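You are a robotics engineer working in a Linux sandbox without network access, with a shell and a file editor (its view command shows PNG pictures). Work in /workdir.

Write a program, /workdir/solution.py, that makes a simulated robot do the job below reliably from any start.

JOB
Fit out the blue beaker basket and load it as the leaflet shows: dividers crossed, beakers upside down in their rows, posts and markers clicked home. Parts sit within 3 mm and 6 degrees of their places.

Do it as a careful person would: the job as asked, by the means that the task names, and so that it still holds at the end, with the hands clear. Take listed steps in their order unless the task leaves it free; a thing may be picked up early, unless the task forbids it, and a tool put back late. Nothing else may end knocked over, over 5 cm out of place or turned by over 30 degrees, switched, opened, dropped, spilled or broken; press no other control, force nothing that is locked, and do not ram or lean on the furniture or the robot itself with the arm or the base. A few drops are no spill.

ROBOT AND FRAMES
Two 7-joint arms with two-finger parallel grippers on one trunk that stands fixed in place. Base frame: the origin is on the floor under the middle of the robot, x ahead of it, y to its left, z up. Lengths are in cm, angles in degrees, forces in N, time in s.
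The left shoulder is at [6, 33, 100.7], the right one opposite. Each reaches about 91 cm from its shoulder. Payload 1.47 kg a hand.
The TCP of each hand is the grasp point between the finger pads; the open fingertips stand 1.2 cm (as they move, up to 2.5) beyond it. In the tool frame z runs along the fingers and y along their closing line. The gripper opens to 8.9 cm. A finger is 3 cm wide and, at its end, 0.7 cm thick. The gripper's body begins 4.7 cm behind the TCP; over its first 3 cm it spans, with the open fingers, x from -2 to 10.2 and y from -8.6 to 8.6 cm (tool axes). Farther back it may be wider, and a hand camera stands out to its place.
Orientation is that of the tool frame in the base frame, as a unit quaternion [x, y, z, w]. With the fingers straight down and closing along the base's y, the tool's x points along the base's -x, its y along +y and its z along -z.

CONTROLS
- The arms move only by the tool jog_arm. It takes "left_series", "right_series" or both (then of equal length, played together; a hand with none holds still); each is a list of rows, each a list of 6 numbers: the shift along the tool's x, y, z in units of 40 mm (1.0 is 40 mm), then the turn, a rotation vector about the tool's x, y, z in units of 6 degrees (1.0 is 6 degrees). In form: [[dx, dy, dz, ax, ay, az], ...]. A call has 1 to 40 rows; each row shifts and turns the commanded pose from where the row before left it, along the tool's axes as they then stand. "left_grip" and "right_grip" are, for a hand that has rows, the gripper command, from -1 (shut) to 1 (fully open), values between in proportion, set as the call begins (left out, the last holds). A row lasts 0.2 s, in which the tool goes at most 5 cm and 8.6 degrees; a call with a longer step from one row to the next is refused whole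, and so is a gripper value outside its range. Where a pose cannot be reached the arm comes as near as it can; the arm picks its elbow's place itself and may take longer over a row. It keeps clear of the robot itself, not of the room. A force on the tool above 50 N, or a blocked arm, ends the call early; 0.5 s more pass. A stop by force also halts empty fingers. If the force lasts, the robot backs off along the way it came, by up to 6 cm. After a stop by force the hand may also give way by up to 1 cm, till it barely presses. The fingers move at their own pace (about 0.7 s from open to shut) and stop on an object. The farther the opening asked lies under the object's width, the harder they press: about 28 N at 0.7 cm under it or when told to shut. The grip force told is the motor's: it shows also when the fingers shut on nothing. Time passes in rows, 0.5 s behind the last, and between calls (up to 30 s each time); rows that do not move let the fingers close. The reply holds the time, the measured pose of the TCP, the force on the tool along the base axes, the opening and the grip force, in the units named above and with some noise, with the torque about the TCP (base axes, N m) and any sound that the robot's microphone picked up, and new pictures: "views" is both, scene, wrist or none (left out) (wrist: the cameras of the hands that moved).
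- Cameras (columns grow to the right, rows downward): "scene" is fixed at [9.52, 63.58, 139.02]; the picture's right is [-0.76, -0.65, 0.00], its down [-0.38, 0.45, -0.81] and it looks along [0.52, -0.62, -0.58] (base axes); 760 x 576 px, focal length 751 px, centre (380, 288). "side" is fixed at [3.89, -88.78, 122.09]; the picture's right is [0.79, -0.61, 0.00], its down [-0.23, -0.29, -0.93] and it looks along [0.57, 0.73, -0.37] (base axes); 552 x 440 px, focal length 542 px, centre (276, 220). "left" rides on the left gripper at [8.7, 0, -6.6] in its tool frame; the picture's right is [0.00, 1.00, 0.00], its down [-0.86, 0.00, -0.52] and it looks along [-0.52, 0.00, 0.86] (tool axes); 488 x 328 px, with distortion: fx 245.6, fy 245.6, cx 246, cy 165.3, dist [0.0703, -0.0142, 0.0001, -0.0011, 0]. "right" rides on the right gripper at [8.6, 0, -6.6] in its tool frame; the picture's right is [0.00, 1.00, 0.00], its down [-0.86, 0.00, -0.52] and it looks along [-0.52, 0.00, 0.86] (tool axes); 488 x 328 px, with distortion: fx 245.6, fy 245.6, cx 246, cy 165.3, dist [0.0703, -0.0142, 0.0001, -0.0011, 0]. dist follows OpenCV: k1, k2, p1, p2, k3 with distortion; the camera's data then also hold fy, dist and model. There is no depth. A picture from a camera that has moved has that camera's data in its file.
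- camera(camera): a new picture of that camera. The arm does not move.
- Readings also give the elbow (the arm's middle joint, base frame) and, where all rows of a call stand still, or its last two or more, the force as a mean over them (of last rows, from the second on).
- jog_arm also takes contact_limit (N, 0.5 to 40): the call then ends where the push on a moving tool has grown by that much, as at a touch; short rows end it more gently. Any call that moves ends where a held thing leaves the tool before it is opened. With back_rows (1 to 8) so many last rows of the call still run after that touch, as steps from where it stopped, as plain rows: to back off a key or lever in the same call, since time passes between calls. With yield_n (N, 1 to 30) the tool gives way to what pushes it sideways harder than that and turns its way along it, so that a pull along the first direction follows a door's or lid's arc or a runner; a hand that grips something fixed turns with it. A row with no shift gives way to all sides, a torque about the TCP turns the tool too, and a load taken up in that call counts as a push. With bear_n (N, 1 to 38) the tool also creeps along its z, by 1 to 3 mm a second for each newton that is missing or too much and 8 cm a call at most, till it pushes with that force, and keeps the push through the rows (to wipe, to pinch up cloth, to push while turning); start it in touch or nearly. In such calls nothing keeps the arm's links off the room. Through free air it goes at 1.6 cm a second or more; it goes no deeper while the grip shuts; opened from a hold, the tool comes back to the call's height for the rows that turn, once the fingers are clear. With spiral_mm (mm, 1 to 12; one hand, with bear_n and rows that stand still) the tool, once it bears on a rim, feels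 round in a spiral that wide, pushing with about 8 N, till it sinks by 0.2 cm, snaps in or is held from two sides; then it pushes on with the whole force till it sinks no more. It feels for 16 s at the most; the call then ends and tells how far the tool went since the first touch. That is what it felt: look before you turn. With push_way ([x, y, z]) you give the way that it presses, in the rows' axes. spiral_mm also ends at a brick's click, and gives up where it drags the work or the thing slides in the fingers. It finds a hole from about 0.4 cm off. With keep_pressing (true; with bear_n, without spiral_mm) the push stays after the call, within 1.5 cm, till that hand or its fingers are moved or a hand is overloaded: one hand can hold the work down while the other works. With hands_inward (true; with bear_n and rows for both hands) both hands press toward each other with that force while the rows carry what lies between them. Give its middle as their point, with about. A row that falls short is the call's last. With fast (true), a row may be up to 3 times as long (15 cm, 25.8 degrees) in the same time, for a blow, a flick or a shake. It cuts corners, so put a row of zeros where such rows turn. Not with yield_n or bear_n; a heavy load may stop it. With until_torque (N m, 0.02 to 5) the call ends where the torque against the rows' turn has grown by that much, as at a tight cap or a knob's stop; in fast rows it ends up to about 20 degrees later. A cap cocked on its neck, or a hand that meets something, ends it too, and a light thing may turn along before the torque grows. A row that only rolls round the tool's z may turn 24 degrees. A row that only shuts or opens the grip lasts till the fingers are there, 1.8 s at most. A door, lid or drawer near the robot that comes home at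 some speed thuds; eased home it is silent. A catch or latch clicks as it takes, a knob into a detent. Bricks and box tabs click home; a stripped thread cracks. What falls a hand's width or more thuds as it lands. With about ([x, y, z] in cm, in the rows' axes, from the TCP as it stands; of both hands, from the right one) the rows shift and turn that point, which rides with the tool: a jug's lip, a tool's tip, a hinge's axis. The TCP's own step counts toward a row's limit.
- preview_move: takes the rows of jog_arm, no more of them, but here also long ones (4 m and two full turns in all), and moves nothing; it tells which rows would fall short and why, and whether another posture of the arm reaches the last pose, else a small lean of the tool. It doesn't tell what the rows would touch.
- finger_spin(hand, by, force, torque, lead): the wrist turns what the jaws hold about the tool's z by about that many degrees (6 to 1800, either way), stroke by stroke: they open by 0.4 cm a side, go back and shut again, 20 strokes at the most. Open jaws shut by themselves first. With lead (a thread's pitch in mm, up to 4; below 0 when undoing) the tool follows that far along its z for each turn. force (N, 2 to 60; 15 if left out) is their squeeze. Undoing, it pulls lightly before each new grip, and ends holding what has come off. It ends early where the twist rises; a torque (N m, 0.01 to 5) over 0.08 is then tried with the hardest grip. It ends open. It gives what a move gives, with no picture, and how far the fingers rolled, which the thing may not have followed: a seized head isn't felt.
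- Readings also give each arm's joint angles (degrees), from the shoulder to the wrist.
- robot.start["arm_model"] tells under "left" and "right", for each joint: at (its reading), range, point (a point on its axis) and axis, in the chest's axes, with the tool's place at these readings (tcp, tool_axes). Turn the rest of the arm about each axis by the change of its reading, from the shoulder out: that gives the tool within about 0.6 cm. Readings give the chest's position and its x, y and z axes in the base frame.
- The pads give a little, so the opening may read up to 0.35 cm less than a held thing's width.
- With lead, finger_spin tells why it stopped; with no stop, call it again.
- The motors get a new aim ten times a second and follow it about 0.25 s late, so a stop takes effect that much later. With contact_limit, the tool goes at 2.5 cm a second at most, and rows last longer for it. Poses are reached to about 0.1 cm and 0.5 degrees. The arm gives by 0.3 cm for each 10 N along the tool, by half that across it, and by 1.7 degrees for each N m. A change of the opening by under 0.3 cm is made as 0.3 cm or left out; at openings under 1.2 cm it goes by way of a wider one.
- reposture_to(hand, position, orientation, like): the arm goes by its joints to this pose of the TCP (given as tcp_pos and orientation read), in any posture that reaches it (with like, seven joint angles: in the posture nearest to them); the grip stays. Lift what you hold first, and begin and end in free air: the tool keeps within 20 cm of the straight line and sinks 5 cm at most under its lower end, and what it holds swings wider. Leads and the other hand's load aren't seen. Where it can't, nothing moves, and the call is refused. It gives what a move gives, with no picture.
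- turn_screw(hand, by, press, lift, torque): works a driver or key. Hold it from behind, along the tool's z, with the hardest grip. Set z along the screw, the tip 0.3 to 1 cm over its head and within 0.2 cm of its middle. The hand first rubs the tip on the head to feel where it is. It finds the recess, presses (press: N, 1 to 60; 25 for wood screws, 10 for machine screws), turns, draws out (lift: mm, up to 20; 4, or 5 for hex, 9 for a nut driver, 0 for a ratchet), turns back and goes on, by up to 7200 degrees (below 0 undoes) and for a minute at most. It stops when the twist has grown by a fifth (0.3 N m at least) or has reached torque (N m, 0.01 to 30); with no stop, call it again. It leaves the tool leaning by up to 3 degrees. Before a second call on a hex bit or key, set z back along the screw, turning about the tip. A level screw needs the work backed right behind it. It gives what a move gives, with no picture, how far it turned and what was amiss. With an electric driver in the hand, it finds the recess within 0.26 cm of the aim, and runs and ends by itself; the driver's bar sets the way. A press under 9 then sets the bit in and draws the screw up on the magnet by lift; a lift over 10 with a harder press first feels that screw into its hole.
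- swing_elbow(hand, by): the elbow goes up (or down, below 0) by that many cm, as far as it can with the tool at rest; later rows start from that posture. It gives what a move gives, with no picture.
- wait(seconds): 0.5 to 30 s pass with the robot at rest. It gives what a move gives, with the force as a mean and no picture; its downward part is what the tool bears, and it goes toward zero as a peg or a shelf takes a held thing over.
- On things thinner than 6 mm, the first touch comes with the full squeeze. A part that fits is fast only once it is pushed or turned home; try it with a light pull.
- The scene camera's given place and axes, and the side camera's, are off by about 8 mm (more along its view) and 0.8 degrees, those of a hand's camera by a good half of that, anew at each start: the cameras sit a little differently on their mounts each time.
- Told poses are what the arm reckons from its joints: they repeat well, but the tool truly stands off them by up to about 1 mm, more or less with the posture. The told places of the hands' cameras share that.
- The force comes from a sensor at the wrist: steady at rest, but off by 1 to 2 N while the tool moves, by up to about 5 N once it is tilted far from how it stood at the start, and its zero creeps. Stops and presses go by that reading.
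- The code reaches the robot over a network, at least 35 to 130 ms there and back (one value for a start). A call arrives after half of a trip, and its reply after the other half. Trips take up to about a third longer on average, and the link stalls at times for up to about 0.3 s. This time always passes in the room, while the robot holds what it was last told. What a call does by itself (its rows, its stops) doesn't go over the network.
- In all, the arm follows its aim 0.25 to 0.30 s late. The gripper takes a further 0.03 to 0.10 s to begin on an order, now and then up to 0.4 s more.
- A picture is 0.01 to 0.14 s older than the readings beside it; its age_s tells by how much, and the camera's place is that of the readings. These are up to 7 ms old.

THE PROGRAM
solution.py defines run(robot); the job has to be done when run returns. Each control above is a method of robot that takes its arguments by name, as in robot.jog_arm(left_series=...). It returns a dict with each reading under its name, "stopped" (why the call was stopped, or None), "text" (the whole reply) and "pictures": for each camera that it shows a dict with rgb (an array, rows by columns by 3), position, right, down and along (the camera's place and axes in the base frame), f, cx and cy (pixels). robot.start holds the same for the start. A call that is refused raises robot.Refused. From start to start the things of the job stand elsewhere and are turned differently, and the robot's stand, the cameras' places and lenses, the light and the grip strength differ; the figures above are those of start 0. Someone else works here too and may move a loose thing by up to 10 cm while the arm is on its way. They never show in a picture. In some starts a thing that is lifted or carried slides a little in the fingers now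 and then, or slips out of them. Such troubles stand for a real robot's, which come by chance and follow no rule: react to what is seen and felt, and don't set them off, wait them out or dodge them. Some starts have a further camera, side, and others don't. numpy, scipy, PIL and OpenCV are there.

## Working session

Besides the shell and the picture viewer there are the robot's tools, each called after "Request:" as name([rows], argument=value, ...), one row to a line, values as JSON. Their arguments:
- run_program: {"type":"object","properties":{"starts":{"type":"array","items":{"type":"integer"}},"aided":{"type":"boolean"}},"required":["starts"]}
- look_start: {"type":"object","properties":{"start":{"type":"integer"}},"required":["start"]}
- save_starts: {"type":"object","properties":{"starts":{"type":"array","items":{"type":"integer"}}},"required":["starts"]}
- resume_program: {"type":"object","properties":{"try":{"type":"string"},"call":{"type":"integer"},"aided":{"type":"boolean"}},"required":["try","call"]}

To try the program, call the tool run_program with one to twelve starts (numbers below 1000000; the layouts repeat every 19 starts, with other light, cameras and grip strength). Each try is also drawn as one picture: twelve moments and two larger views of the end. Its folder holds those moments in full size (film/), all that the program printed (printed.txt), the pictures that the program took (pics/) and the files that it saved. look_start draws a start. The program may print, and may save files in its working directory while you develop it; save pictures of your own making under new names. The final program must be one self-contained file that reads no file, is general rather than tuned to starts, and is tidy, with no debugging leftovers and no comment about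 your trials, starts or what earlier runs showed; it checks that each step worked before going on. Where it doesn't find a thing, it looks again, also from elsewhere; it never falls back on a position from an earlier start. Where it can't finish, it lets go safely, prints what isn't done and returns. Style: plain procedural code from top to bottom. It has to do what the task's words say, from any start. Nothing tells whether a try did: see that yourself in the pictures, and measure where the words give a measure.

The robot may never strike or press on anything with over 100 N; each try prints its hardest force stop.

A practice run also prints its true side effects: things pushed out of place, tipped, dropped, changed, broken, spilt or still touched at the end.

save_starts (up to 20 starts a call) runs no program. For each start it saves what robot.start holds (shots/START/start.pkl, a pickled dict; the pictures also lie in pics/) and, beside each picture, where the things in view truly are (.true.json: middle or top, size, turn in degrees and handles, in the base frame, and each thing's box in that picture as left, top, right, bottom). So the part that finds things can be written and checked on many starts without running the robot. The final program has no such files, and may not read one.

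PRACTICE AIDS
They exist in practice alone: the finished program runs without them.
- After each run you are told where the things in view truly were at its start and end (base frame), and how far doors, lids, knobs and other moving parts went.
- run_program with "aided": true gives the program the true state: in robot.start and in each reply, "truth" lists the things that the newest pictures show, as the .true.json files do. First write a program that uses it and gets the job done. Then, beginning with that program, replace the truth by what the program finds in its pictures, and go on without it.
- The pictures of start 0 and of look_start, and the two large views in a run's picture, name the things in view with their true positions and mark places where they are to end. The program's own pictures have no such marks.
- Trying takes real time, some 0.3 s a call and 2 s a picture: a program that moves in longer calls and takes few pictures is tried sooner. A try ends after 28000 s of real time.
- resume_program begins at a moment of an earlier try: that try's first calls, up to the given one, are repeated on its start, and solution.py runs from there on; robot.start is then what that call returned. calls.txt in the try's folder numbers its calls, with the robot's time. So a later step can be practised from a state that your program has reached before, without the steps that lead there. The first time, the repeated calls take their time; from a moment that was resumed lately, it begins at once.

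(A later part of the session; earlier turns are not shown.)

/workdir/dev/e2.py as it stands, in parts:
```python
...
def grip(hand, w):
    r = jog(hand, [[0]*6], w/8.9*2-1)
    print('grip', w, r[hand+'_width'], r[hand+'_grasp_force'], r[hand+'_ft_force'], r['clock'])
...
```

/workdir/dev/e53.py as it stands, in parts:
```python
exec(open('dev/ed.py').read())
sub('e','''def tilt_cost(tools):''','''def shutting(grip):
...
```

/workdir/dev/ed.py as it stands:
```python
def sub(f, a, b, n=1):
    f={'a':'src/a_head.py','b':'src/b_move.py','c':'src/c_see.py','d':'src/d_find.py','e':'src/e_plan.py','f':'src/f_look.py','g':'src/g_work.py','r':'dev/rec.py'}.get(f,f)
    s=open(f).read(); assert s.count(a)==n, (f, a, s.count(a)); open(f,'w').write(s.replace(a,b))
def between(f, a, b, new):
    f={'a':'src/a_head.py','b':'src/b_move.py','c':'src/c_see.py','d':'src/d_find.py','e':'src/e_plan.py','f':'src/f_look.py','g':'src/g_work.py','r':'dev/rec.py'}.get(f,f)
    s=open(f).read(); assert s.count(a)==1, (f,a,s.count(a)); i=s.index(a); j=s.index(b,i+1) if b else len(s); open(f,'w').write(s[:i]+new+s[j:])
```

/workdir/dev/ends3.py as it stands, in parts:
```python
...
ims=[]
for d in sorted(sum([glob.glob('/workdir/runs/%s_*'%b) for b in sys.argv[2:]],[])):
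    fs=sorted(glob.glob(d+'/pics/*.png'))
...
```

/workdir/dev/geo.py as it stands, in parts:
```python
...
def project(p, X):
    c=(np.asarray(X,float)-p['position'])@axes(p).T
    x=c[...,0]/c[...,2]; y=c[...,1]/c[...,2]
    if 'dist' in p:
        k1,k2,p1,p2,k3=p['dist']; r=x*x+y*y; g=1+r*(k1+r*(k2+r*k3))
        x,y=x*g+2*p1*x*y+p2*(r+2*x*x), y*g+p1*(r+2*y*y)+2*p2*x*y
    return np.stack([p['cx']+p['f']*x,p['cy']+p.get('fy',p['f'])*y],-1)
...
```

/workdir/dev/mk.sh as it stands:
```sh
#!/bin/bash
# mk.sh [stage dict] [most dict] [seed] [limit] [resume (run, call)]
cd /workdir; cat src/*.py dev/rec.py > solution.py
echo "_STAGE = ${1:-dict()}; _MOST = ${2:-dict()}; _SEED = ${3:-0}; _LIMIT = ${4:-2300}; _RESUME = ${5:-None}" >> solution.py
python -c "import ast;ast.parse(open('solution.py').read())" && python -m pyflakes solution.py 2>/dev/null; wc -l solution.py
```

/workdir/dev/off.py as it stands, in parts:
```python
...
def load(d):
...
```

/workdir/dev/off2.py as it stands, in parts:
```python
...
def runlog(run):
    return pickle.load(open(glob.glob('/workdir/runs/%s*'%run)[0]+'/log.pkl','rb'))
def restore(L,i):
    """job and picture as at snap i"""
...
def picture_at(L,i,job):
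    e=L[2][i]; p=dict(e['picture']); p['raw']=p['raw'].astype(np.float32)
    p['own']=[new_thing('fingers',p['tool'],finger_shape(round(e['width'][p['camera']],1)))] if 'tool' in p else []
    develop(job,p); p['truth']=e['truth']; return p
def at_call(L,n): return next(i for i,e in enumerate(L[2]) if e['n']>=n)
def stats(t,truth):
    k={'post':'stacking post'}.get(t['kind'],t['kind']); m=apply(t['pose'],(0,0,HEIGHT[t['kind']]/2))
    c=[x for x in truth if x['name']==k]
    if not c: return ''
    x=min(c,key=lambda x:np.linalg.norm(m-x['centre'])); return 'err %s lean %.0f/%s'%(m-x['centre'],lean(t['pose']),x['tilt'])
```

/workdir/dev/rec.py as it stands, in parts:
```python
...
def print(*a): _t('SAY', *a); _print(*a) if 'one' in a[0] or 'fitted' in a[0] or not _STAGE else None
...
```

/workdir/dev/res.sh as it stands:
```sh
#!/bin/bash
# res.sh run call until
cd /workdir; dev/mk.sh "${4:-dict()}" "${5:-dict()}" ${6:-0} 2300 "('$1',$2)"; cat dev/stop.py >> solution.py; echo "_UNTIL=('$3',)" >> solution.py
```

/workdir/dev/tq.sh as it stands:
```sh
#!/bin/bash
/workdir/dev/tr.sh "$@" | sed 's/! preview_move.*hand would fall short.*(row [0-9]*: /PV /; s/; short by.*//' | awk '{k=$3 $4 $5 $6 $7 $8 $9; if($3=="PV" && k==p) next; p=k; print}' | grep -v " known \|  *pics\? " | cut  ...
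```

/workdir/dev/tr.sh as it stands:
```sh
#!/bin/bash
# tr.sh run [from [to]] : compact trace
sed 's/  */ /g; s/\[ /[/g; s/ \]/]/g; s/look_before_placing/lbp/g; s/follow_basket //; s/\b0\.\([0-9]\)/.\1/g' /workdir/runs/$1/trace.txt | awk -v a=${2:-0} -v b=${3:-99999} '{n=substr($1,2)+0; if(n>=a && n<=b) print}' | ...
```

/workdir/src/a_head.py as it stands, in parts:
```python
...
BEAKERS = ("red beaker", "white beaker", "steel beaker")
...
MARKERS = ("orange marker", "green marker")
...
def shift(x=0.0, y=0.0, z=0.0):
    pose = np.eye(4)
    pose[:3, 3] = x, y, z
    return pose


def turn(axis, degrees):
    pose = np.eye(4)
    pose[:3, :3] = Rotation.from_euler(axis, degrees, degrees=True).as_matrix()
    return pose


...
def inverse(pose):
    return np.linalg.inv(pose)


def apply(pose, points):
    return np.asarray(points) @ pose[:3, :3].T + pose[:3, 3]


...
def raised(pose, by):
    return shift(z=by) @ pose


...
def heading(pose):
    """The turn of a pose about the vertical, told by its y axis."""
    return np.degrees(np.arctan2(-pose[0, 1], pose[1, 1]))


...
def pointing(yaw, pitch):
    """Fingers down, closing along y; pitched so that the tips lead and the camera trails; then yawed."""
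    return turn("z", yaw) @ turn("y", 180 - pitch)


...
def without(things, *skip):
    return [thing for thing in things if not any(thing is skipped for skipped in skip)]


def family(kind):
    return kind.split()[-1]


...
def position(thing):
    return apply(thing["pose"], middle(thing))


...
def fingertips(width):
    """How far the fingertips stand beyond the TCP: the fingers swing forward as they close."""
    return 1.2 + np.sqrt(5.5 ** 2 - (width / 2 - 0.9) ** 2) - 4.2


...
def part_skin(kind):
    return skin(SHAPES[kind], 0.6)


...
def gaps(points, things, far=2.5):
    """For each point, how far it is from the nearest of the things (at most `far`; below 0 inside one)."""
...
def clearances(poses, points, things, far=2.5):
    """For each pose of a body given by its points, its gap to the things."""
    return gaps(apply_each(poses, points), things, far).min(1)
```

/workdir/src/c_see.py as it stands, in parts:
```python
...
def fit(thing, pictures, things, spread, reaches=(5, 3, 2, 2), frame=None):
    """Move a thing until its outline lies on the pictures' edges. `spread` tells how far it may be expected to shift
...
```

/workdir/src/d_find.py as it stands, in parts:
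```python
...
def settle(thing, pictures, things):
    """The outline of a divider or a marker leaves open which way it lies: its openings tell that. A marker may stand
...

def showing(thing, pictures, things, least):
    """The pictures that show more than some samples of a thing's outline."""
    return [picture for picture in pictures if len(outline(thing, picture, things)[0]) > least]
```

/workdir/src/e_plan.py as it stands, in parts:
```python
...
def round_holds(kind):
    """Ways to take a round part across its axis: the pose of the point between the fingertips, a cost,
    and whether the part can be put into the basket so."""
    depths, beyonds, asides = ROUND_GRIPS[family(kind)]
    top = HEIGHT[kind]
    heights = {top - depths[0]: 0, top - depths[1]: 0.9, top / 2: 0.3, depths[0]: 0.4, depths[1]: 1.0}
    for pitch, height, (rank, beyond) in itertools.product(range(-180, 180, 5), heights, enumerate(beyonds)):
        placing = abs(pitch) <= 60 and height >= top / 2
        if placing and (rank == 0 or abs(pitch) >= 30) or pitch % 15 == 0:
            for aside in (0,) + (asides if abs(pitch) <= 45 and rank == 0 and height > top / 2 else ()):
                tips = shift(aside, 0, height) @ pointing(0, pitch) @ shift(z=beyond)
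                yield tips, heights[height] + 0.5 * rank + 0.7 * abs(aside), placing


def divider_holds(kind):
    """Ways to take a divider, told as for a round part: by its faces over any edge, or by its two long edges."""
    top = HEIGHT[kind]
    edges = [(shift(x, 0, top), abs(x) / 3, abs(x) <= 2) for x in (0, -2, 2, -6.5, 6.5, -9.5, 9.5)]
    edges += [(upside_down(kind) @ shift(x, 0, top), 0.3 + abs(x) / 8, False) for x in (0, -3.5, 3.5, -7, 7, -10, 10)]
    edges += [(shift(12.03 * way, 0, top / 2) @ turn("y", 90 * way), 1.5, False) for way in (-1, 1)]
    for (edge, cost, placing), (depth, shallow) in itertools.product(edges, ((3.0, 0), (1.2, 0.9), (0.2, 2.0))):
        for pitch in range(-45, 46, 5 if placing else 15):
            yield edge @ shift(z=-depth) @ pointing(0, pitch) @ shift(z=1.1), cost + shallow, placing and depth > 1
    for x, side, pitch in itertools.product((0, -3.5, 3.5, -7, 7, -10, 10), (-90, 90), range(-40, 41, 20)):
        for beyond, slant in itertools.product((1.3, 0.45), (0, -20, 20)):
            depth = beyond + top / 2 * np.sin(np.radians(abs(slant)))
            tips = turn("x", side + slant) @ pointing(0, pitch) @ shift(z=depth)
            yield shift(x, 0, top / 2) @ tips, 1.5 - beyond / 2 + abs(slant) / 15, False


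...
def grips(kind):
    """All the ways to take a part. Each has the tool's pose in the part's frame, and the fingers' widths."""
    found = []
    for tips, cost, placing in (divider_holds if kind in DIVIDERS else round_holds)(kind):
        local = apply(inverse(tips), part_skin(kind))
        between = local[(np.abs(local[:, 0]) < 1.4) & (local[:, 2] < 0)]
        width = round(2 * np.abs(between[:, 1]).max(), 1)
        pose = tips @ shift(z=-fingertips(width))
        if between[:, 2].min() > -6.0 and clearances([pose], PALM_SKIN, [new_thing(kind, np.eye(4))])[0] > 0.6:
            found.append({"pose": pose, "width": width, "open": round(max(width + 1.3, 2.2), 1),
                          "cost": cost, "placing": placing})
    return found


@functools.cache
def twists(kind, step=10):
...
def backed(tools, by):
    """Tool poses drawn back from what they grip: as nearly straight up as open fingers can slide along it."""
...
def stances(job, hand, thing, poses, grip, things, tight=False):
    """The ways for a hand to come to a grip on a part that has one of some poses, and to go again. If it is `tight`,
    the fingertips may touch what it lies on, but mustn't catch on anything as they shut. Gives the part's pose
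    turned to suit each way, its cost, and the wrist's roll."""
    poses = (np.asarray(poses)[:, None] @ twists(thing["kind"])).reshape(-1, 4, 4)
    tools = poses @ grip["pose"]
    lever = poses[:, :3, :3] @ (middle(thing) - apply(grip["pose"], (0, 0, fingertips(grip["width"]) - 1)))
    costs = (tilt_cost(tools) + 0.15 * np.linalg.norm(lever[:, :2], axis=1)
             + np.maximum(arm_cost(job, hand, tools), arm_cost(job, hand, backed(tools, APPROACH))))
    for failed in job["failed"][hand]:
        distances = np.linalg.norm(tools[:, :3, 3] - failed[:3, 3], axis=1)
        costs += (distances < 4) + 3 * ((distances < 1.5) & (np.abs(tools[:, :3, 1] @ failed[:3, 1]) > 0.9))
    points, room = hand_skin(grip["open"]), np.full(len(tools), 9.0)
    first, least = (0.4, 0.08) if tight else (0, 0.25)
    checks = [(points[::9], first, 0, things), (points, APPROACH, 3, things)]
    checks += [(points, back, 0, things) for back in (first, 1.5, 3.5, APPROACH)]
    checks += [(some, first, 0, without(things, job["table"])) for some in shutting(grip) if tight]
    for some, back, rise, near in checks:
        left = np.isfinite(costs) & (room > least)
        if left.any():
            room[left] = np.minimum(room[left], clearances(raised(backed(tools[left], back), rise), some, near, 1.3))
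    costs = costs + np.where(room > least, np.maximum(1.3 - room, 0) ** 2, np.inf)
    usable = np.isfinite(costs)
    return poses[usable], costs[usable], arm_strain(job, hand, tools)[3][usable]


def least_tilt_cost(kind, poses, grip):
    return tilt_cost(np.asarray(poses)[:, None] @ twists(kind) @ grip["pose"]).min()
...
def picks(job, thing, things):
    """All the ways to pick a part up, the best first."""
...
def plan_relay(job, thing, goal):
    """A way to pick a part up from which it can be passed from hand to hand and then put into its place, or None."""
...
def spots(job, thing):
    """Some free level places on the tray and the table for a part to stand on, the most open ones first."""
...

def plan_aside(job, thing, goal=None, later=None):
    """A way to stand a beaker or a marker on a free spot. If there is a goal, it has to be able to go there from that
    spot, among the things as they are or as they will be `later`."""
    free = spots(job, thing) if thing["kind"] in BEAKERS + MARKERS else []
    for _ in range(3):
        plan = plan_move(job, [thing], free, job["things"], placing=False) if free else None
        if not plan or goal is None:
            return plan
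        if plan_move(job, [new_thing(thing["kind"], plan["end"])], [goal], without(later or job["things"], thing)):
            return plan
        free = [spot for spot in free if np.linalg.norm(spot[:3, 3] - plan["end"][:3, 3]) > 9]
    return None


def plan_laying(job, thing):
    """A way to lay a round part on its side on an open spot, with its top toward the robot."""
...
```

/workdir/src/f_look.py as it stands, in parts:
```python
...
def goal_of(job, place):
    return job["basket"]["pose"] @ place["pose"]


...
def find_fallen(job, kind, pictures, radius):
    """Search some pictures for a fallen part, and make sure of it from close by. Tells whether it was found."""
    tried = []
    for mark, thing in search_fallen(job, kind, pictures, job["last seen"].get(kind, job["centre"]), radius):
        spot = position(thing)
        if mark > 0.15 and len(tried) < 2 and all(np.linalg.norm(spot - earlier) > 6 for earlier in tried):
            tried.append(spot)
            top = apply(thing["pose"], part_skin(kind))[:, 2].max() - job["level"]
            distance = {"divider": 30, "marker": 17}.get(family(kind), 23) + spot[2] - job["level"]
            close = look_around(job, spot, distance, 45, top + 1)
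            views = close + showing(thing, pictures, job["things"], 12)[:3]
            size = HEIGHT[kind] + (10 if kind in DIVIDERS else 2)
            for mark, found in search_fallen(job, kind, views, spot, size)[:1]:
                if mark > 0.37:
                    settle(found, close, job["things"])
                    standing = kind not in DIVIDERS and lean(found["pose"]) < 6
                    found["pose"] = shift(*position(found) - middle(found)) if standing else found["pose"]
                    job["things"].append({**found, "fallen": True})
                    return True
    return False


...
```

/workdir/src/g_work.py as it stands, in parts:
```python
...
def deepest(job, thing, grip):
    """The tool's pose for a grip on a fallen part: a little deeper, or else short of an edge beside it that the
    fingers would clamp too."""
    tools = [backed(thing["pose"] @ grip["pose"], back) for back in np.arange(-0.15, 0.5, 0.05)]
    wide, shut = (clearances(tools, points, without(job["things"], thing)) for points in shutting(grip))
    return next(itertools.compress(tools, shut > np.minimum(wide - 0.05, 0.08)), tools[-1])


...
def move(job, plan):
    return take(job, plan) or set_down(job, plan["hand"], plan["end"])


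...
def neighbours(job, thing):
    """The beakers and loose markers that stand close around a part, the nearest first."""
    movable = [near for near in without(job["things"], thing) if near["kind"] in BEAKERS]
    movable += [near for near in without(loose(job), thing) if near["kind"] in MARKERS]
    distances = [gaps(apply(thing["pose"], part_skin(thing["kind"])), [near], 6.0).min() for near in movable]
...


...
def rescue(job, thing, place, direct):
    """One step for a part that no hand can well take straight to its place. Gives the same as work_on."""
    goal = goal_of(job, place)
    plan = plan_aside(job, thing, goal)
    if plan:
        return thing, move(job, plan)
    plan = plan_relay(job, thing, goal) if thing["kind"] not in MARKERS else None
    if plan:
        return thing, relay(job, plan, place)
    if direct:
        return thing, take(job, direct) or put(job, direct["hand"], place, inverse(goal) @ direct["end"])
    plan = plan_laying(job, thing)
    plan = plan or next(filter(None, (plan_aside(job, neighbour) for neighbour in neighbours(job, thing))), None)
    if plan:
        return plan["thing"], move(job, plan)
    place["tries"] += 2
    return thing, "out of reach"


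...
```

```bash
cd /workdir && sed -n 128,135p src/f_look.py; sed -n 169,189p src/f_look.py; python - <<'E'
exec(open('dev/ed.py').read())
sub('e','''                yield tips, heights[height] + 0.5 * rank + 0.7 * abs(aside), placing
''','''                shallow = 3 * max(0.4 - beyond - 1.25 * abs(np.cos(np.radians(pitch))), 0)
                yield tips, heights[height] + 0.5 * rank + 0.7 * abs(aside) + shallow, placing
''')
sub('e','''                          "cost": cost, "placing": placing})
    return found
''','''                          "cost": cost, "placing": placing})
    across = [grip for grip in found if family(kind) in ("post", "marker") and abs(grip["pose"][2, 2]) < 0.6]
    return found + [{**grip, "open": round(grip["width"] + 0.7, 1), "cost": max(grip["cost"] + 0.5, 1.3),
                     "placing": False} for grip in across]
''')
sub('e','''Each has the tool's pose in the part's frame, and the fingers' widths."""
''','''Each has the tool's pose in the part's frame, and the fingers' widths.
    A slim part that lies in a gap can also be taken with the fingers barely open."""
''')
sub('e','''def plan_aside(job, thing, goal=None, later=None):
    """A way to stand a beaker or a marker on a free spot. If there is a goal, it has to be able to go there from that
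    spot, among the things as they are or as they will be `later`."""
    free = spots(job, thing) if thing["kind"] in BEAKERS + MARKERS else []
''','''def plan_aside(job, thing, goal=None, later=None, away_from=()):
    """A way to stand a beaker or a marker on a free spot, well away from some things. If there is a goal, it has to
    be able to go there from that spot, among the things as they are or as they will be `later`."""
    free = spots(job, thing) if thing["kind"] in BEAKERS + MARKERS else []
    free = [spot for spot in free if gaps(spot[None, :3, 3], away_from, 10.0)[0] > 9]
''')
sub('g','''    plan = plan_laying(job, thing)
    plan = plan or next(filter(None, (plan_aside(job, neighbour) for neighbour in neighbours(job, thing))), None)
''','''    clearing = (plan_aside(job, neighbour, away_from=[thing]) for neighbour in neighbours(job, thing))
    plan = plan_laying(job, thing) or next(filter(None, clearing), None)
''')
sub('d','''def showing(thing, pictures, things, least):''','''def rest_on_table(job, thing, pictures):
    """Its shadow can make a part seem sunk into the table: fit it again at the height where it rests on the top."""
    sunk = job["level"] - apply(thing["pose"], part_skin(thing["kind"]))[:, 2].min()
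    if sunk > 0.15:
        thing["pose"] = raised(thing["pose"], sunk)
        fit(thing, pictures, job["things"], (0.5, 0.5, 0, 0, 0, 3), (6, 4, 3, 2))


def showing(thing, pictures, things, least):''')
sub('f','''                    settle(found, close, job["things"])
''','''                    settle(found, close, job["things"])
                    rest_on_table(job, found, close)
''')
E
cat dev/off.py | head -12
cat > dev/x1.py <<'E'
exec(open('dev/off2.py').read())
import time
L=runlog('032_start143'); J=pickle.load(open('runs/032_start143/jobs.pkl','rb')); print(sorted(J[1])[-18:])
for n in (591,645):
    i=at_call(L,n+1); job,p=restore(L,i)
    post=[t for t in job['things'] if t['kind']=='post' and 'fallen' in t][0]
    print(n,position(post),stats(post,p['truth']))
    if n==645:
        close=[picture_at(L,k,job) for k in range(i-3,i)]; print([L[2][k]['n'] for k in range(i-3,i)])
        job['things']=without(job['things'],post); rest_on_table(job,post,close); job['things'].append(post)
        print('rested',position(post),stats(post,close[-1]['truth']))
    t=time.time(); P=picks(job,post,job['things'])
    for w in P[:6]:
        g=w['grip']; tl=w['start']@g['pose']; post['pose'],keep=w['start'],post['pose']; d=deepest(job,post,g); post['pose']=keep
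        print(w['hand'],'cost %.2f (%.2f) open %.1f w %.1f'%(w['cost'],g['cost'],g['open'],g['width']),'tip in part',apply(g['pose'],(0,0,fingertips(g['width']))),'dir',tl[:3,2],'back %.2f'%(d[2,3]-tl[2,3]))
    place=[q for q in job['places'] if q['kind']=='post' and q['thing'] is None][0]
    r=plan_relay(job,post,goal_of(job,place)); print('relay',r and (r['hand'],r['cost'],r['grip']['cost'],r['grip']['open']),time.time()-t)
E
python dev/x1.py
```

```text
def misplacement(job, thing, place):
    """How far a part's middle is from its place, and by how much it is turned out of it."""
    goal = goal_of(job, place)
    angles = [apart(goal[:3, 2], thing["pose"][:3, 2])]
    if thing["kind"] in DIVIDERS:
        angles.append(90 - abs(90 - apart(goal[:3, 0], thing["pose"][:3, 0])))
    return np.linalg.norm(position(thing) - apply(goal, middle(thing))), max(angles)

def check_known(job, pictures):
    """Measure anew the parts that a knock can move, and forget those that are no longer where they were."""
    movable = loose(job) + [place["thing"] for place in job["places"] if place["thing"] and place["kind"] in BEAKERS]
    for thing in movable:
        others, trial = without(job["things"], thing), dict(thing)
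        if len(showing(thing, pictures, others, 12)) > 1:
            spread = (0.4, 0.4, 0.03, 0, 0, 1.0) if "fallen" not in thing else (0.3, 0.3, 0.2, 2, 2, 2)
            if fit(trial, pictures, others, spread, (6, 4, 2, 2)) * body_likeness(trial, pictures, others) < 0.3:
                forget(job, thing)
            else:
                thing["pose"] = trial["pose"]


def check_beakers(job):
    """A beaker fills a place if it stands well within the limits there."""
    for place in job["places"]:
        if place["kind"] in BEAKERS:
            limit = 0.2 if place["tries"] < 3 else 0.26
            place["thing"] = next((thing for thing in job["things"] if thing["kind"] == place["kind"]
                                   and np.all(np.less(misplacement(job, thing, place), (limit, 4)))), None)

import sys,glob,pickle,time,os
os.chdir('/workdir')
for f in sorted(x[:-3] for x in os.listdir('src') if x.endswith('.py')): exec(compile(open(f'src/{f}.py').read(),f'src/{f}.py','exec'))
np.set_printoptions(suppress=True,linewidth=200,precision=2)
RUNS=sorted(glob.glob('runs/00[56]_*'))
def load(d):
    s,l=pickle.load(open(d+'/log.pkl','rb'))
    job={'readings':dict(s),'things':[],'held':{h:None for h in HANDS},'balance':{},'heard':'','start':s}
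    job['mount']={h:inverse(tool(job,h))@told_pose(s['pictures'][h]) for h in HANDS}
    job['shoulder']={h:np.array(s["chest position"]) + s["arm_model"][h]["point"][1] for h in HANDS}
    job['first']=[new_picture(job,c,p) for c,p in s['pictures'].items()]
    pics=[]
[394, 414, 436, 465, 494, 522, 591, 645, 660, 676, 692, 708, 723, 739, 767, 811, 850, 870]
591 [52.32 32.64 75.  ] err [ 0.02 -0.06  0.1 ] lean 89/90
left cost 3.42 (2.20) open 3.2 w 1.9 tip in part [0.  0.  6.2] dir [ 0.08 -0.02 -1.  ] back -0.15
left cost 3.43 (1.73) open 2.6 w 1.9 tip in part [0.  0.  6.2] dir [ 0.1   0.24 -0.97] back -0.15
left cost 3.43 (2.20) open 3.2 w 1.9 tip in part [0.  0.  6.2] dir [ 0.08 -0.02 -1.  ] back -0.15
left cost 3.55 (2.50) open 3.2 w 1.9 tip in part [0.  0.  4.5] dir [ 0.08 -0.02 -1.  ] back -0.15
left cost 3.55 (2.50) open 3.2 w 1.9 tip in part [0.  0.  4.5] dir [ 0.08 -0.02 -1.  ] back -0.15
left cost 3.72 (1.73) open 2.6 w 1.9 tip in part [0.  0.  6.2] dir [ 0.26  0.22 -0.94] back -0.14
relay ('left', np.float64(4.880379245022636), np.float64(2.5999999999999996), np.float64(3.2)) 11.709997653961182
645 [52.79 32.6  74.43] err [ 0.39  0.   -0.47] lean 91/90
[639, 642, 645]
rested [52.84 32.6  75.  ] err [0.44 0.   0.1 ] lean 91/90
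left cost 3.53 (1.63) open 3.2 w 1.9 tip in part [0.  0.  2.8] dir [ 0.1  -0.23 -0.97] back -0.15
left cost 3.53 (1.63) open 3.2 w 1.9 tip in part [0.  0.  2.8] dir [ 0.1  -0.23 -0.97] back -0.15
left cost 3.59 (2.50) open 3.2 w 1.9 tip in part [0.  0.  4.5] dir [ 0.1   0.03 -0.99] back -0.15
left cost 3.59 (2.50) open 3.2 w 1.9 tip in part [0.  0.  4.5] dir [ 0.1   0.03 -0.99] back -0.15
left cost 3.62 (2.20) open 3.2 w 1.9 tip in part [0.  0.  6.2] dir [ 0.1   0.03 -0.99] back -0.15
left cost 3.62 (2.20) open 3.2 w 1.9 tip in part [0.  0.  6.2] dir [ 0.1   0.03 -0.99] back -0.15
relay ('left', np.float64(4.3449416248667925), np.float64(1.6294285808655469), np.float64(3.2)) 13.457890748977661
```

```bash
cd /workdir && dev/tr.sh 032_start143 591 603 | cut -c1-160; cat > dev/x2.py <<'E'
exec(open('dev/off2.py').read())
L=runlog('032_start143'); s,l,sn=L
for n,k,r in l[595:602]:
    if 'left_tcp_pos' in r: print(n,r['left_tcp_pos'],r['left_width'],r['left_ft_force'],r.get('stopped'))
i=at_call(L,593); job,p=restore(L,i); print(sn[i]['n'])
for t in job['things']:
    if t['kind'] in('tray','holder'): print(t['kind'],t['pose'][:3,3],heading(t['pose']))
print([ (t['centre'],t['yaw']) for t in p['truth'] if 'post' in t['name']], job['level'])
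im=cv2.resize(np.clip(255*(p['raw']/255)**.6,0,255).astype(np.uint8)[:,:,::-1],None,fx=3,fy=3,interpolation=cv2.INTER_CUBIC)
import inspect
for t in job['things']:
    if t['kind'] in('tray','holder','post'):
        pts=apply(t['pose'],np.concatenate([q['edges'][:,0] for q in t['shape']]))
        uv=project(p,pts); uv=uv[0] if isinstance(uv,tuple) else uv
        for u,v in uv[np.isfinite(uv).all(1)][:,:2]: cv2.circle(im,(int(u*3+1),int(v*3+1)),1,{'tray':(0,255,255),'holder':(0,255,0),'post':(0,0,255)}[t['kind']],-1)
cv2.imwrite('v/a.png',im[::-1,::-1][100:800,300:1200])
E
python dev/x2.py
```

```text
[591 940s] pics look_around [90, 91, 92]
[591 940s] fallen orange marker pics [90, 91, 92, 84, 85, 86] near [47. 28.4 75.7] 4.2
[591 940s] .73 [47. 28.4 75.6] [.03 .01 -1.] 
[591 940s] .73 [47. 28.4 75.7] [-.03 -.01 1.] 
[591 940s] .72 [47. 28.4 75.7] [-.03 -.01 1.] 
[591 940s] fit settle orange marker q .87 [-.01 -.01 .1 0. 0. .58] 
[591 940s] settled [46.97 28.35 75.69] [0. 0. 1.] 
[591 940s] WORK post 2
[591 940s] TAKE post left tilt 4->4 yaw -96->-96 w 1.9 cost 3.7(1.4) from [52.3 32.6 75.] to relay
[598 960s] pic 93 left take
[598 960s] fit take post q .73 [-.05 -.02 .02 .2 -.04 .27] T [-.02 -.08 .13] tilt 90/90
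[600 965s] grip l 1.28 28.0
[601 966s] ! jog_arm {'stopped': 'the held thing left the tool'}
[601 966s] glide take l STOP err [-.01 -.06 -1.43] F [.1 -.4 .9] w .0
[601 966s] TROUBLE take lost
[601 966s] SAY post: lost
[603 968s] FORGET recover post [52.3 32.6 76.4]
jog_arm [51.81, 34.4, 84.02] 3.19 [0.4, -0.4, 0.4] None
jog_arm [52.28, 34.33, 77.7] 3.19 [-0.3, -0.5, 4.5] None
jog_arm [52.41, 34.3, 77.93] 1.28 [-0.3, -0.2, 8.1] None
jog_arm [52.23, 34.29, 79.03] 0.0 [0.1, -0.4, 0.9] stopped in row 3 (left hand): the held thing left the tool; the commanded pose is now the measured one
jog_arm [52.21, 34.29, 78.98] 3.19 [0.2, -0.3, 0.6] None
598
tray [67.61 39.51 74.43] 0.0815573583079996
holder [48.27 43.8  74.6 ] -0.8688506683052853
[([75.5, -2.8, 80.5], 99.0), ([52.3, 32.7, 74.9], -5.0)] 73.99083862611369Traceback (most recent call last):
  File "/workdir/dev/x2.py", line 14, in <module>
    uv=project(p,pts); uv=uv[0] if isinstance(uv,tuple) else uv
       ^^^^^^^
NameError: name 'project' is not defined. Did you mean: 'property'?
```

View /workdir/v/a.png

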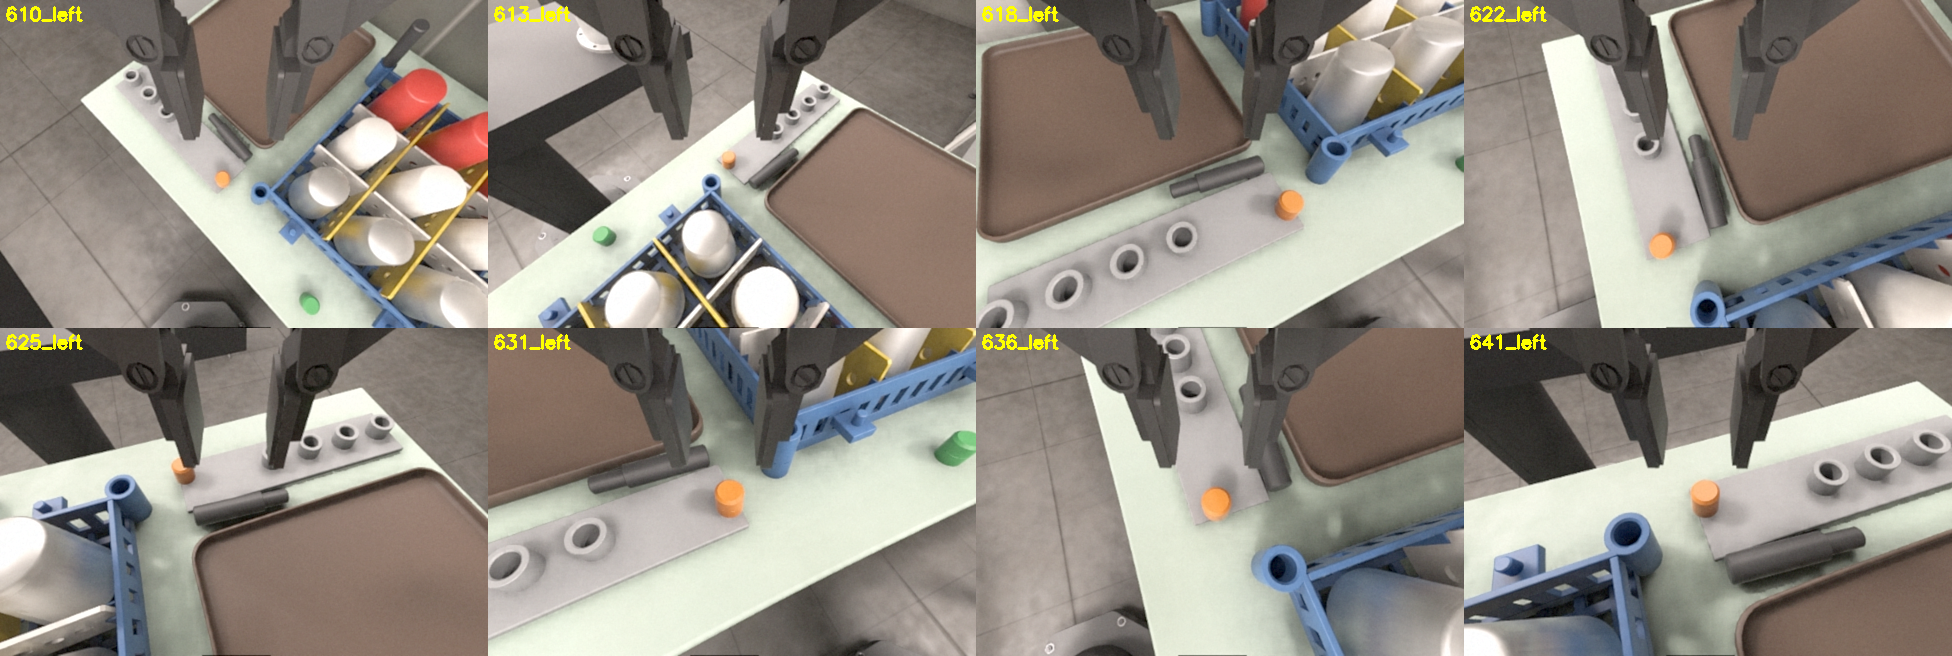

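```bash
cd /workdir && python - <<'E'
exec(open('dev/ed.py').read())
sub('e','''                shallow = 3 * max(0.4 - beyond - 1.25 * abs(np.cos(np.radians(pitch))), 0)
                yield tips, heights[height] + 0.5 * rank + 0.7 * abs(aside) + shallow, placing
''','''                bite = beyond + 1.25 * abs(np.cos(np.radians(pitch)))
                yield tips, heights[height] + 0.5 * rank + 0.7 * abs(aside), placing, bite
''')
sub('e','''the pose of the point between the fingertips, a cost,
    and whether the part can be put into the basket so."""''','''the pose of the point between the fingertips, a cost, whether
    the part can be put into the basket so, and how far the fingers reach past its widest place."""''')
sub('e','''            yield edge @ shift(z=-depth) @ pointing(0, pitch) @ shift(z=1.1), cost + shallow, placing and depth > 1
''','''            tips = edge @ shift(z=-depth) @ pointing(0, pitch) @ shift(z=1.1)
            yield tips, cost + shallow, placing and depth > 1, depth + 1.1
''')
sub('e','''1.5 - beyond / 2 + abs(slant) / 15, False
''','''1.5 - beyond / 2 + abs(slant) / 15, False, depth + 0.3
''')
sub('e','for tips, cost, placing in (divider','for tips, cost, placing, bite in (divider')
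sub('e','''"cost": cost, "placing": placing})
''','''"cost": cost, "placing": placing, "bite": bite})
''')
sub('e','round(grip["width"] + 0.7, 1)','round(grip["width"] + 0.5, 1)')
sub('e','''    usable = np.isfinite(costs)
    return poses[usable]''','''    usable = np.isfinite(costs)
    if tight and grip["bite"] < 0.7 and usable.any():
        short = sum(0.2 * (clearances(backed(tools[usable], back), points, things) < 0.05) for back in (0, 0.2))
        costs[usable] += 5 * np.maximum(0.3 + short - grip["bite"], 0)
    return poses[usable]''')
sub('e','''but mustn't catch on anything as they shut. Gives the part's pose
    turned to suit each way, its cost, and the wrist's roll."""''','''but mustn't catch on anything as they shut, and had better get past its
    widest place. Gives the part's pose turned to suit each way, its cost, and the wrist's roll."""''')
E
python dev/x1.py; grep -n '"grip"\|grip = \|grip\[' dev/rec.py | head
```

```text
[394, 414, 436, 465, 494, 522, 591, 645, 660, 676, 692, 708, 723, 739, 767, 811, 850, 870]
591 [52.32 32.64 75.  ] err [ 0.02 -0.06  0.1 ] lean 89/90
left cost 3.04 (1.50) open 2.4 w 1.9 tip in part [0.  0.  6.2] dir [ 0.1   0.24 -0.97] back -0.15
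left cost 3.61 (1.90) open 2.4 w 1.9 tip in part [-0.5  0.   7.8] dir [ 0.08 -0.02 -1.  ] back -0.15
left cost 3.61 (1.90) open 2.4 w 1.9 tip in part [0.5 0.  7.8] dir [ 0.08 -0.02 -1.  ] back -0.15
left cost 3.81 (1.90) open 2.4 w 1.9 tip in part [0.48 0.   7.67] dir [-0.07  0.26 -0.96] back -0.15
left cost 3.92 (2.40) open 2.4 w 1.9 tip in part [0.  0.  7.8] dir [ 0.1   0.24 -0.97] back -0.15
left cost 4.00 (1.90) open 2.4 w 1.9 tip in part [-0.48  0.    7.93] dir [-0.12 -0.26 -0.96] back -0.15
relay ('left', np.float64(6.180379245022635), 1.4, np.float64(3.2)) 14.065044641494751
645 [52.79 32.6  74.43] err [ 0.39  0.   -0.47] lean 91/90
[639, 642, 645]
rested [52.84 32.6  75.  ] err [0.44 0.   0.1 ] lean 91/90
left cost 4.89 (1.30) open 3.2 w 1.9 tip in part [0.  0.  4.5] dir [ 0.1   0.03 -0.99] back -0.15
left cost 4.89 (1.30) open 3.2 w 1.9 tip in part [0.  0.  4.5] dir [ 0.1   0.03 -0.99] back -0.15
left cost 4.92 (1.00) open 3.2 w 1.9 tip in part [0.  0.  6.2] dir [ 0.1   0.03 -0.99] back -0.15
left cost 4.92 (1.00) open 3.2 w 1.9 tip in part [0.  0.  6.2] dir [ 0.1   0.03 -0.99] back -0.15
left cost 5.14 (1.40) open 3.2 w 1.9 tip in part [0.  0.  2.8] dir [ 0.1   0.03 -0.99] back -0.15
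left cost 5.14 (1.40) open 3.2 w 1.9 tip in part [0.  0.  2.8] dir [ 0.1   0.03 -0.99] back -0.15
relay ('left', np.float64(5.471835963972132), 2.5, np.float64(2.3)) 14.308709621429443
```

```bash
cd /workdir && python - <<'E'
exec(open('dev/ed.py').read())
sub('g','''    goal = goal_of(job, place)
    plan = plan_aside(job, thing, goal)
    if plan:
        return thing, move(job, plan)
    plan = plan_relay(''','''    goal, laying = goal_of(job, place), plan_laying(job, thing)
    in_gap = laying and laying["grip"]["open"] < laying["grip"]["width"] + 1
    plan = plan_aside(job, thing, goal) or (laying if in_gap else None)
    if plan:
        return thing, move(job, plan)
    plan = plan_relay(''')
sub('g','plan = plan_laying(job, thing) or next(filter(None, clearing), None)','plan = laying or next(filter(None, clearing), None)')
E
awk 'length>120{print FILENAME": "FNR": "length}' src/*.py; cat dev/stop.py; sed -n 126,160p dev/rec.py; dev/res.sh 032_start143 591 "orange marker"
```

```text
_plain_work = work_on
def work_on(job, place):
    if family(place['kind']) in _UNTIL: raise TimeoutError
    return _plain_work(job, place)
    _t('ERR mm', *out); _print('err mm', ''.join(o if len(o) == 1 else '(%s)' % o for o in out))
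_JOBS = {}
def _keep(job, place):
    slim = {k: v for k, v in job.items() if k not in ('robot', 'stances', 'readings')}
    shapes = [(t, t.pop('shape')) for t in job['things']]
    _JOBS[_S['n']] = _pickle.dumps(slim)
    for t, s in shapes: t['shape'] = s
    _t('WORK', place['kind'], place['tries'])
_wrap('work_on', lambda *a: None, _keep)
_plain_survey = survey
def survey(job):
    if not _RESUME: return _plain_survey(job)
    job.update(_pickle.loads(_S['old'][1][_RESUME[1]]))
    for t in job['things']: t['shape'] = SHAPES[t['kind']]
    return True
_run = run
def run(robot):
    t, _S['w'] = _time.process_time(), _time.time()
    rec = _Rec(robot)
    if _RESUME:
        _S['old'] = _pickle.load(open('/workdir/runs/%s/jobs.pkl' % _RESUME[0], 'rb')); _S['n'] = _RESUME[1]
        old_log = _pickle.load(open('/workdir/runs/%s/log.pkl' % _RESUME[0], 'rb'))[1][:_RESUME[1]]; _LOG.extend(old_log)
        rec.start = dict(_S['old'][0])
        for e in old_log: rec.start.update({k: v for k, v in e[2].items() if k != 'pictures'})
    _S['rng'] = np.random.default_rng(int(rec.start['pictures']['scene']['rgb'].sum()) + _SEED)
    try:
        _run(rec)
        _judge()
    except Exception:
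        _t(_tb.format_exc()); _print("halted" if _tb.format_exc().endswith("TimeoutError\n") else _tb.format_exc()[-400:])
    finally:
        _print('cpu', round(_time.process_time() - t), 'real', round(_time.time() - _S['w']), 'pics', len(_SNAPS))
        _pickle.dump((rec.start, _LOG, _SNAPS), open('log.pkl', 'wb'))
        _pickle.dump((rec.start, _JOBS), open('jobs.pkl', 'wb'))
2307 solution.py
```

Request:
resume_program(try="032_start143", call=591, aided=true)

```text
start 143: the program ran to its end; ended at 1429 s after 294 calls; force stops 0; side effects: none; picture: runs/033_start143/film.png
truly, at the start (base frame, cm): beaker basket middle [61.8, 10.0, 76.2], turned -90.0 degrees; yellow divider middle [57.3, -19.5, 77.3], turned -82.0 degrees; white divider middle [53.3, -20.0, 77.3], turned -82.0 degrees; yellow divider middle [49.3, -20.6, 77.3], turned -82.0 degrees; white divider middle [45.4, -21.2, 77.3], turned -82.0 degrees; red beaker middle [67.6, 39.5, 79.2], turned 90.0 degrees; red beaker middle [58.4, 48.0, 79.2], turned 90.0 degrees; red beaker middle [76.8, 31.0, 79.2], turned 90.0 degrees; white beaker middle [58.4, 31.0, 78.7], turned 90.0 degrees; white beaker middle [76.8, 48.0, 78.7], turned 90.0 degrees; white beaker middle [67.6, 48.0, 78.7], turned 90.0 degrees; steel beaker middle [76.8, 39.5, 78.2], turned 90.0 degrees; steel beaker middle [67.6, 31.0, 78.2], turned 90.0 degrees; steel beaker middle [58.4, 39.5, 78.2], turned 90.0 degrees; stacking post middle [48.4, 50.1, 79.1], turned 89.0 degrees; stacking post middle [48.3, 45.9, 79.1], turned 89.0 degrees
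truly, at the end (base frame, cm): beaker basket middle [61.9, 10.2, 76.2], turned -90.0 degrees; yellow divider middle [62.2, 6.3, 77.2], turned 0.0 degrees; white divider middle [58.2, 10.2, 77.2], turned -90.0 degrees; yellow divider middle [62.3, 14.3, 77.2], turned 0.0 degrees; white divider middle [66.2, 10.3, 77.2], turned -90.0 degrees; red beaker middle [70.3, 2.3, 79.3], turned 55.0 degrees; red beaker middle [70.3, 10.2, 79.3], turned 47.0 degrees; red beaker middle [70.2, 18.3, 79.3], turned 81.0 degrees; white beaker middle [62.3, 2.2, 78.8], turned 71.0 degrees; white beaker middle [62.1, 18.3, 78.8], turned 60.0 degrees; white beaker middle [62.2, 10.3, 78.8], turned 46.0 degrees; steel beaker middle [54.2, 18.2, 78.3], turned 70.0 degrees; steel beaker middle [54.2, 10.2, 78.3], turned 59.0 degrees; steel beaker middle [54.3, 2.1, 78.3], turned 51.0 degrees; stacking post middle [75.5, -2.8, 80.5], turned 99.0 degrees; stacking post middle [49.0, 23.3, 80.5], turned -90.0 degrees
post: laid down
The basket is fitted out and loaded.
err mm 10112011121012--1
cpu 38 real 414 pics 45
```

```bash
cd /workdir && cp old/solution_final1.py solution.py; dev/tq.sh 033_start143 | grep "WORK\|TAKE\|grip\|settled\|SAY\|SEAT\|finish" | cut -c1-140; grep -n "check_known" runs/033_start143/trace.txt | grep -i beaker | sed 's/  */ /g' | cut -c1-150 | tail -30
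```

```text
[591 0s] WORK red beaker 2
[591 0s] TAKE red beaker left tilt 0->0 yaw 150->150 w 5.0 cost .1(.0) from [70.1 18.3 79.3] to [70.3 18.3 74.5]
[599 952s] grip l 4.81 26.8
[609 964s] SEAT True off [-.04 -.06 .06] F [.4 -.2 1.3] ['snap']
[612 966s] fit finish red beaker q .62 [0. .01 0. 0. 0. 0.] T [-.02 -.07 -.06] tilt 180/180
[612 966s] WORK post 3
[612 966s] TAKE post left tilt 15->14 yaw -96->-150 w 1.9 cost 4.2(1.5) from [52.3 32.6 75.] to [71.5 41.8 75.4]
[621 988s] grip l 1.89 27.8
[628 998s] SAY post: laid down
[669 1090s] settled [67.82 39.35 75.42] [-.87 -.49 -0.] T [.02 -.05 .02] tilt 90/90
[669 1090s] WORK post 4
[669 1090s] TAKE post left tilt 45->45 yaw -151->-140 w 1.9 cost 5.0(.3) from [67.8 39.3 75.4] to [49.1 23.3 76.]
[677 1107s] grip l 1.89 27.6
[685 1118s] SEAT False off [-.19 .03 2.57] F [-1.5 1.1 2.4] []
[690 1122s] SEAT False off [.08 .07 2.56] F [-1.3 1. 2.2] []
[700 1136s] SEAT True off [-.06 -.03 .21] F [-3.4 .7 18.1] ['snap']
[703 1139s] WORK red beaker 3
[703 1139s] TAKE red beaker left tilt 5->5 yaw 160->160 w 5.0 cost .5(.0) from [70.3 2.3 79.3] to [70.6 2.3 74.5]
[713 1155s] grip l 4.83 27.9
[725 1170s] SEAT True off [-.08 .06 .06] F [0. -.1 1.] ['snap']
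[728 1172s] fit finish red beaker q .67 [.03 .04 0. 0. 0. 0.] T [-.1 -.11 -.06] tilt 180/180
[728 1172s] WORK orange marker 1
[728 1172s] TAKE orange marker left tilt 10->9 yaw 170->-180 w 2.0 cost 1.8(.5) from [47.1 28.4 75.7] to [48.3 3.1 77.]
[737 1189s] grip l 1.99 27.7
[743 1200s] SEAT False off [.03 -.07 .93] F [-1. .2 1.1] []
[751 1210s] SEAT True off [.05 .01 .01] F [-3.4 3.6 18.7] ['snap']
[754 1213s] WORK green marker 1
[754 1213s] TAKE green marker left tilt 9->10 yaw 170->-180 w 2.0 cost 1.7(.5) from [44.1 10. 75.2] to [48.3 17.1 77.]
[763 1228s] grip l 1.99 27.6
[772 1241s] SEAT True off [.07 0. .09] F [-4.6 2.5 20.9] ['snap']
[793 1284s] WORK white beaker 2
[793 1284s] TAKE white beaker right tilt 4->5 yaw -150->-140 w 5.0 cost .8(.0) from [62.2 2. 78.8] to [62.3 2.2 74.5]
[802 1304s] grip r 4.96 27.9
[814 1319s] SEAT True off [-.05 .01 .03] F [.8 .1 -.1] ['snap']
[817 1322s] fit finish white beaker q .59 [.01 .02 0. 0. 0. 0.] T [0. .09 -.06] tilt 180/180
[817 1322s] WORK white beaker 2
[817 1322s] TAKE white beaker left tilt 0->0 yaw 110->110 w 5.0 cost .8(.0) from [62.1 10.1 78.8] to [62.3 10.3 74.5]
[827 1341s] grip l 5.0 27.6
[839 1356s] SEAT True off [-.15 -.08 .11] F [-.5 -.4 .8] ['snap']
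[842 1358s] fit finish white beaker q .61 [-.08 .03 0. 0. 0. 0.] T [-.14 -.07 -.06] tilt 180/180
[842 1358s] WORK white beaker 3
[842 1358s] TAKE white beaker left tilt 0->0 yaw 110->110 w 5.0 cost .9(.0) from [62. 10.1 78.7] to [62.2 10.2 74.5]
[850 1367s] grip l 5.0 27.5
[862 1382s] SEAT True off [-.05 .07 .07] F [-1. -.2 1.] ['snap']
[865 1384s] fit finish white beaker q .70 [-.02 -.01 0. 0. 0. 0.] T [-.08 -.07 -.06] tilt 180/180
[885 1429s] SAY The basket is fitted out and loaded.
```

```bash
cd /workdir && cat > dev/x3.py <<'E'
exec(open('dev/off2.py').read())
import re
tot=0
for d in sorted(sum([glob.glob('runs/%s_*'%b) for b in sys.argv[1:]],[])):
    try: tr=open(d+'/trace.txt').read().splitlines(); s,l,sn=pickle.load(open(d+'/log.pkl','rb'))
    except Exception: continue
    tot+=1; late=False; out=[]
    for x in tr:
        if 'WORK post' in x or 'WORK orange' in x: late=True
        m=re.match(r'\[(\d+) .*TAKE (\w+ beaker) .* from \[(.*?)\] to \[(.*?)\]',x)
        if m and late:
            n=int(m[1]); a,b=np.array(m[3].split(),float),np.array(m[4].split(),float)
            T=[]
            for e in [e for e in sn if e['n']<=n][-4:][::-1]:
                for t in e['truth'] or []:
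                    if not any(t['name']==u['name'] and np.linalg.norm(np.subtract(t['centre'],u['centre']))<1 for u in T): T.append(t)
            B=[t for t in T if t['name']=='beaker basket'][0]; B0=shift(*B['centre'][:2],74)@turn('z',B['yaw']+90)@shift(.35)
            D=[np.array(t['centre'][:2]) for t in T if 'divider' in t['name']]
            if len(D)==4: B0[:2,3]=(np.mean(D,0)+B0[:2,3])/2
            c=min([t['centre'] for t in T if t['name']==m[2]],key=lambda c:np.linalg.norm(a[:2]-c[:2]))
            q=apply(inverse(B0),c)[:2]; out.append('%s seen %.2f true %.2f'%(m[2][:3],np.linalg.norm(a[:2]-b[:2]),np.linalg.norm(q-np.round(q/8.05)*8.05)))
    if out: print(d[5:],'; '.join(out))
print(tot,'runs')
E
python dev/x3.py 024 025 026 027 028 029 032 033
for d in runs/03[01]_*; do echo -n "${d#runs/} $(ls $d/pics/*.png | xargs -n1 basename | sed 's/.*_left.png/L/; s/.*_right.png/R/' | tr -d '\n' | tail -c 18)  "; done
```

```text
026_start109 red seen 17.85 true 3.55; red seen 17.99 true 3.75
027_start109 red seen 17.79 true 3.55; red seen 17.79 true 3.86; red seen 17.78 true 3.64; red seen 17.93 true 3.85
028_start123 red seen 0.20 true 0.17
029_start127 ste seen 0.22 true 0.03
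029_start128 red seen 0.10 true 0.21
029_start129 red seen 0.14 true 0.28; whi seen 0.14 true 0.25
029_start131 red seen 0.22 true 0.17
029_start132 whi seen 0.22 true 0.23
032_start143 red seen 0.20 true 0.21; whi seen 0.22 true 0.20; whi seen 0.22 true 0.16
033_start143 red seen 0.30 true 0.12; whi seen 0.22 true 0.19; whi seen 0.28 true 0.05; whi seen 0.22 true 0.14
29 runs
030_start134 RRLLLLLLLLRRRRRRLL  030_start135 LLLLRRLLLLLRRRRRLL  030_start136 RRLLLLLLLLRRRRRRLL  030_start137 LLLLLLLLLLRRRRRRLL  030_start138 RRRLLLLLLLLLLLRRLL  030_start139 LLRLLLRLLLRRRRRRLL  030_start140 LLLLLLLLLLRRLLRRLL  030_start141 LRLLLLLRRLLLLLRRLL  030_start142 LLRRLLLLLLLLLLRRLL  030_start143 RLLLLLLLLLLLLLRRLL  030_start144 LLLLLRLLLLLLLLRRLL  030_start145 LLLLLLLLLRLLLLRRLL  031_start146 LLLLLLLLLLRRLLRRLL  031_start147 LLLLLRRRRRRLRLRRLL  031_start148 LLLLRRLLLLLLLLRRLL  031_start149 LRRLLLLLLLRRRRRRLL  031_start150 LLLLLRLLLLLLRRRRLL  031_start151 LLLLLLLRRLLRRRRRLL  031_start152 LRRLLLLLLLLLLLRRLL  
```

```bash
cd /workdir && python - <<'E'
exec(open('dev/ed.py').read())
sub('f','''    """A beaker fills a place if it stands well within the limits there."""
    for place in job["places"]:
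        if place["kind"] in BEAKERS:
            limit = 0.2 if place["tries"] < 3 else 0.26
''','''    """A beaker fills a place if it stands well within the limits there. Once the work has gone on to the posts,
    it keeps the place unless it has left them."""
    gone_on = any(place["tries"] for place in job["places"] if place["kind"] == "post")
    for place in job["places"]:
        if place["kind"] in BEAKERS:
            limit = 0.3 if gone_on and place["thing"] else 0.2 if place["tries"] < 3 else 0.26
''')
E
awk 'length>120{print FILENAME": "FNR": "length}' src/*.py; sed -n '/_STAGE/,+3p' dev/rec.py | cut -c1-220 | head -30; tail -1 runs/029_start124/solution.py
```

```text
def print(*a): _t('SAY', *a); _print(*a) if 'one' in a[0] or 'fitted' in a[0] or not _STAGE else None
class _Rec:
    def __init__(self, robot):
        self._r = robot; self.start = robot.start; self.Refused = robot.Refused
    if attempt == 0 and _S['rng'].random() < _STAGE.get('weak', 0):
        w = opening(job, hand) - _S['rng'].uniform(0.22, 0.34)
        set_fingers(job, hand, w); _t('STAGED WEAK', w, opening(job, hand), job['readings'][hand + '_grasp_force'])
    return _plain_click(job, hand, goal, attempt)
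    if _S['rng'].random() < _STAGE.get(family(k), 0) and n < _MOST.get(family(k), 2) and 'fallen' not in plan['thing']:
        _S['drop'] = int(_S['rng'].integers(0, 7 if k in MARKERS else 17)); _S['all'][family(k)] = n + 1
_wrap('take', lambda r, *a: _t(' TROUBLE take', r) if r else None, _before_take)
for _n in ('put', 'hand_over', 'set_down', 'press_home'):
_STAGE = dict(divider=0.3,post=0.2,beaker=0.06); _MOST = dict(divider=1,post=1,beaker=1); _SEED = 3; _LIMIT = 3000; _RESUME = None
```

```bash
cd /workdir && cp -r src old/src_034 && dev/mk.sh "dict(post=0.6,marker=0.3)" "dict(post=2,marker=1)" 5 3000
```

```text
2309 solution.py
```

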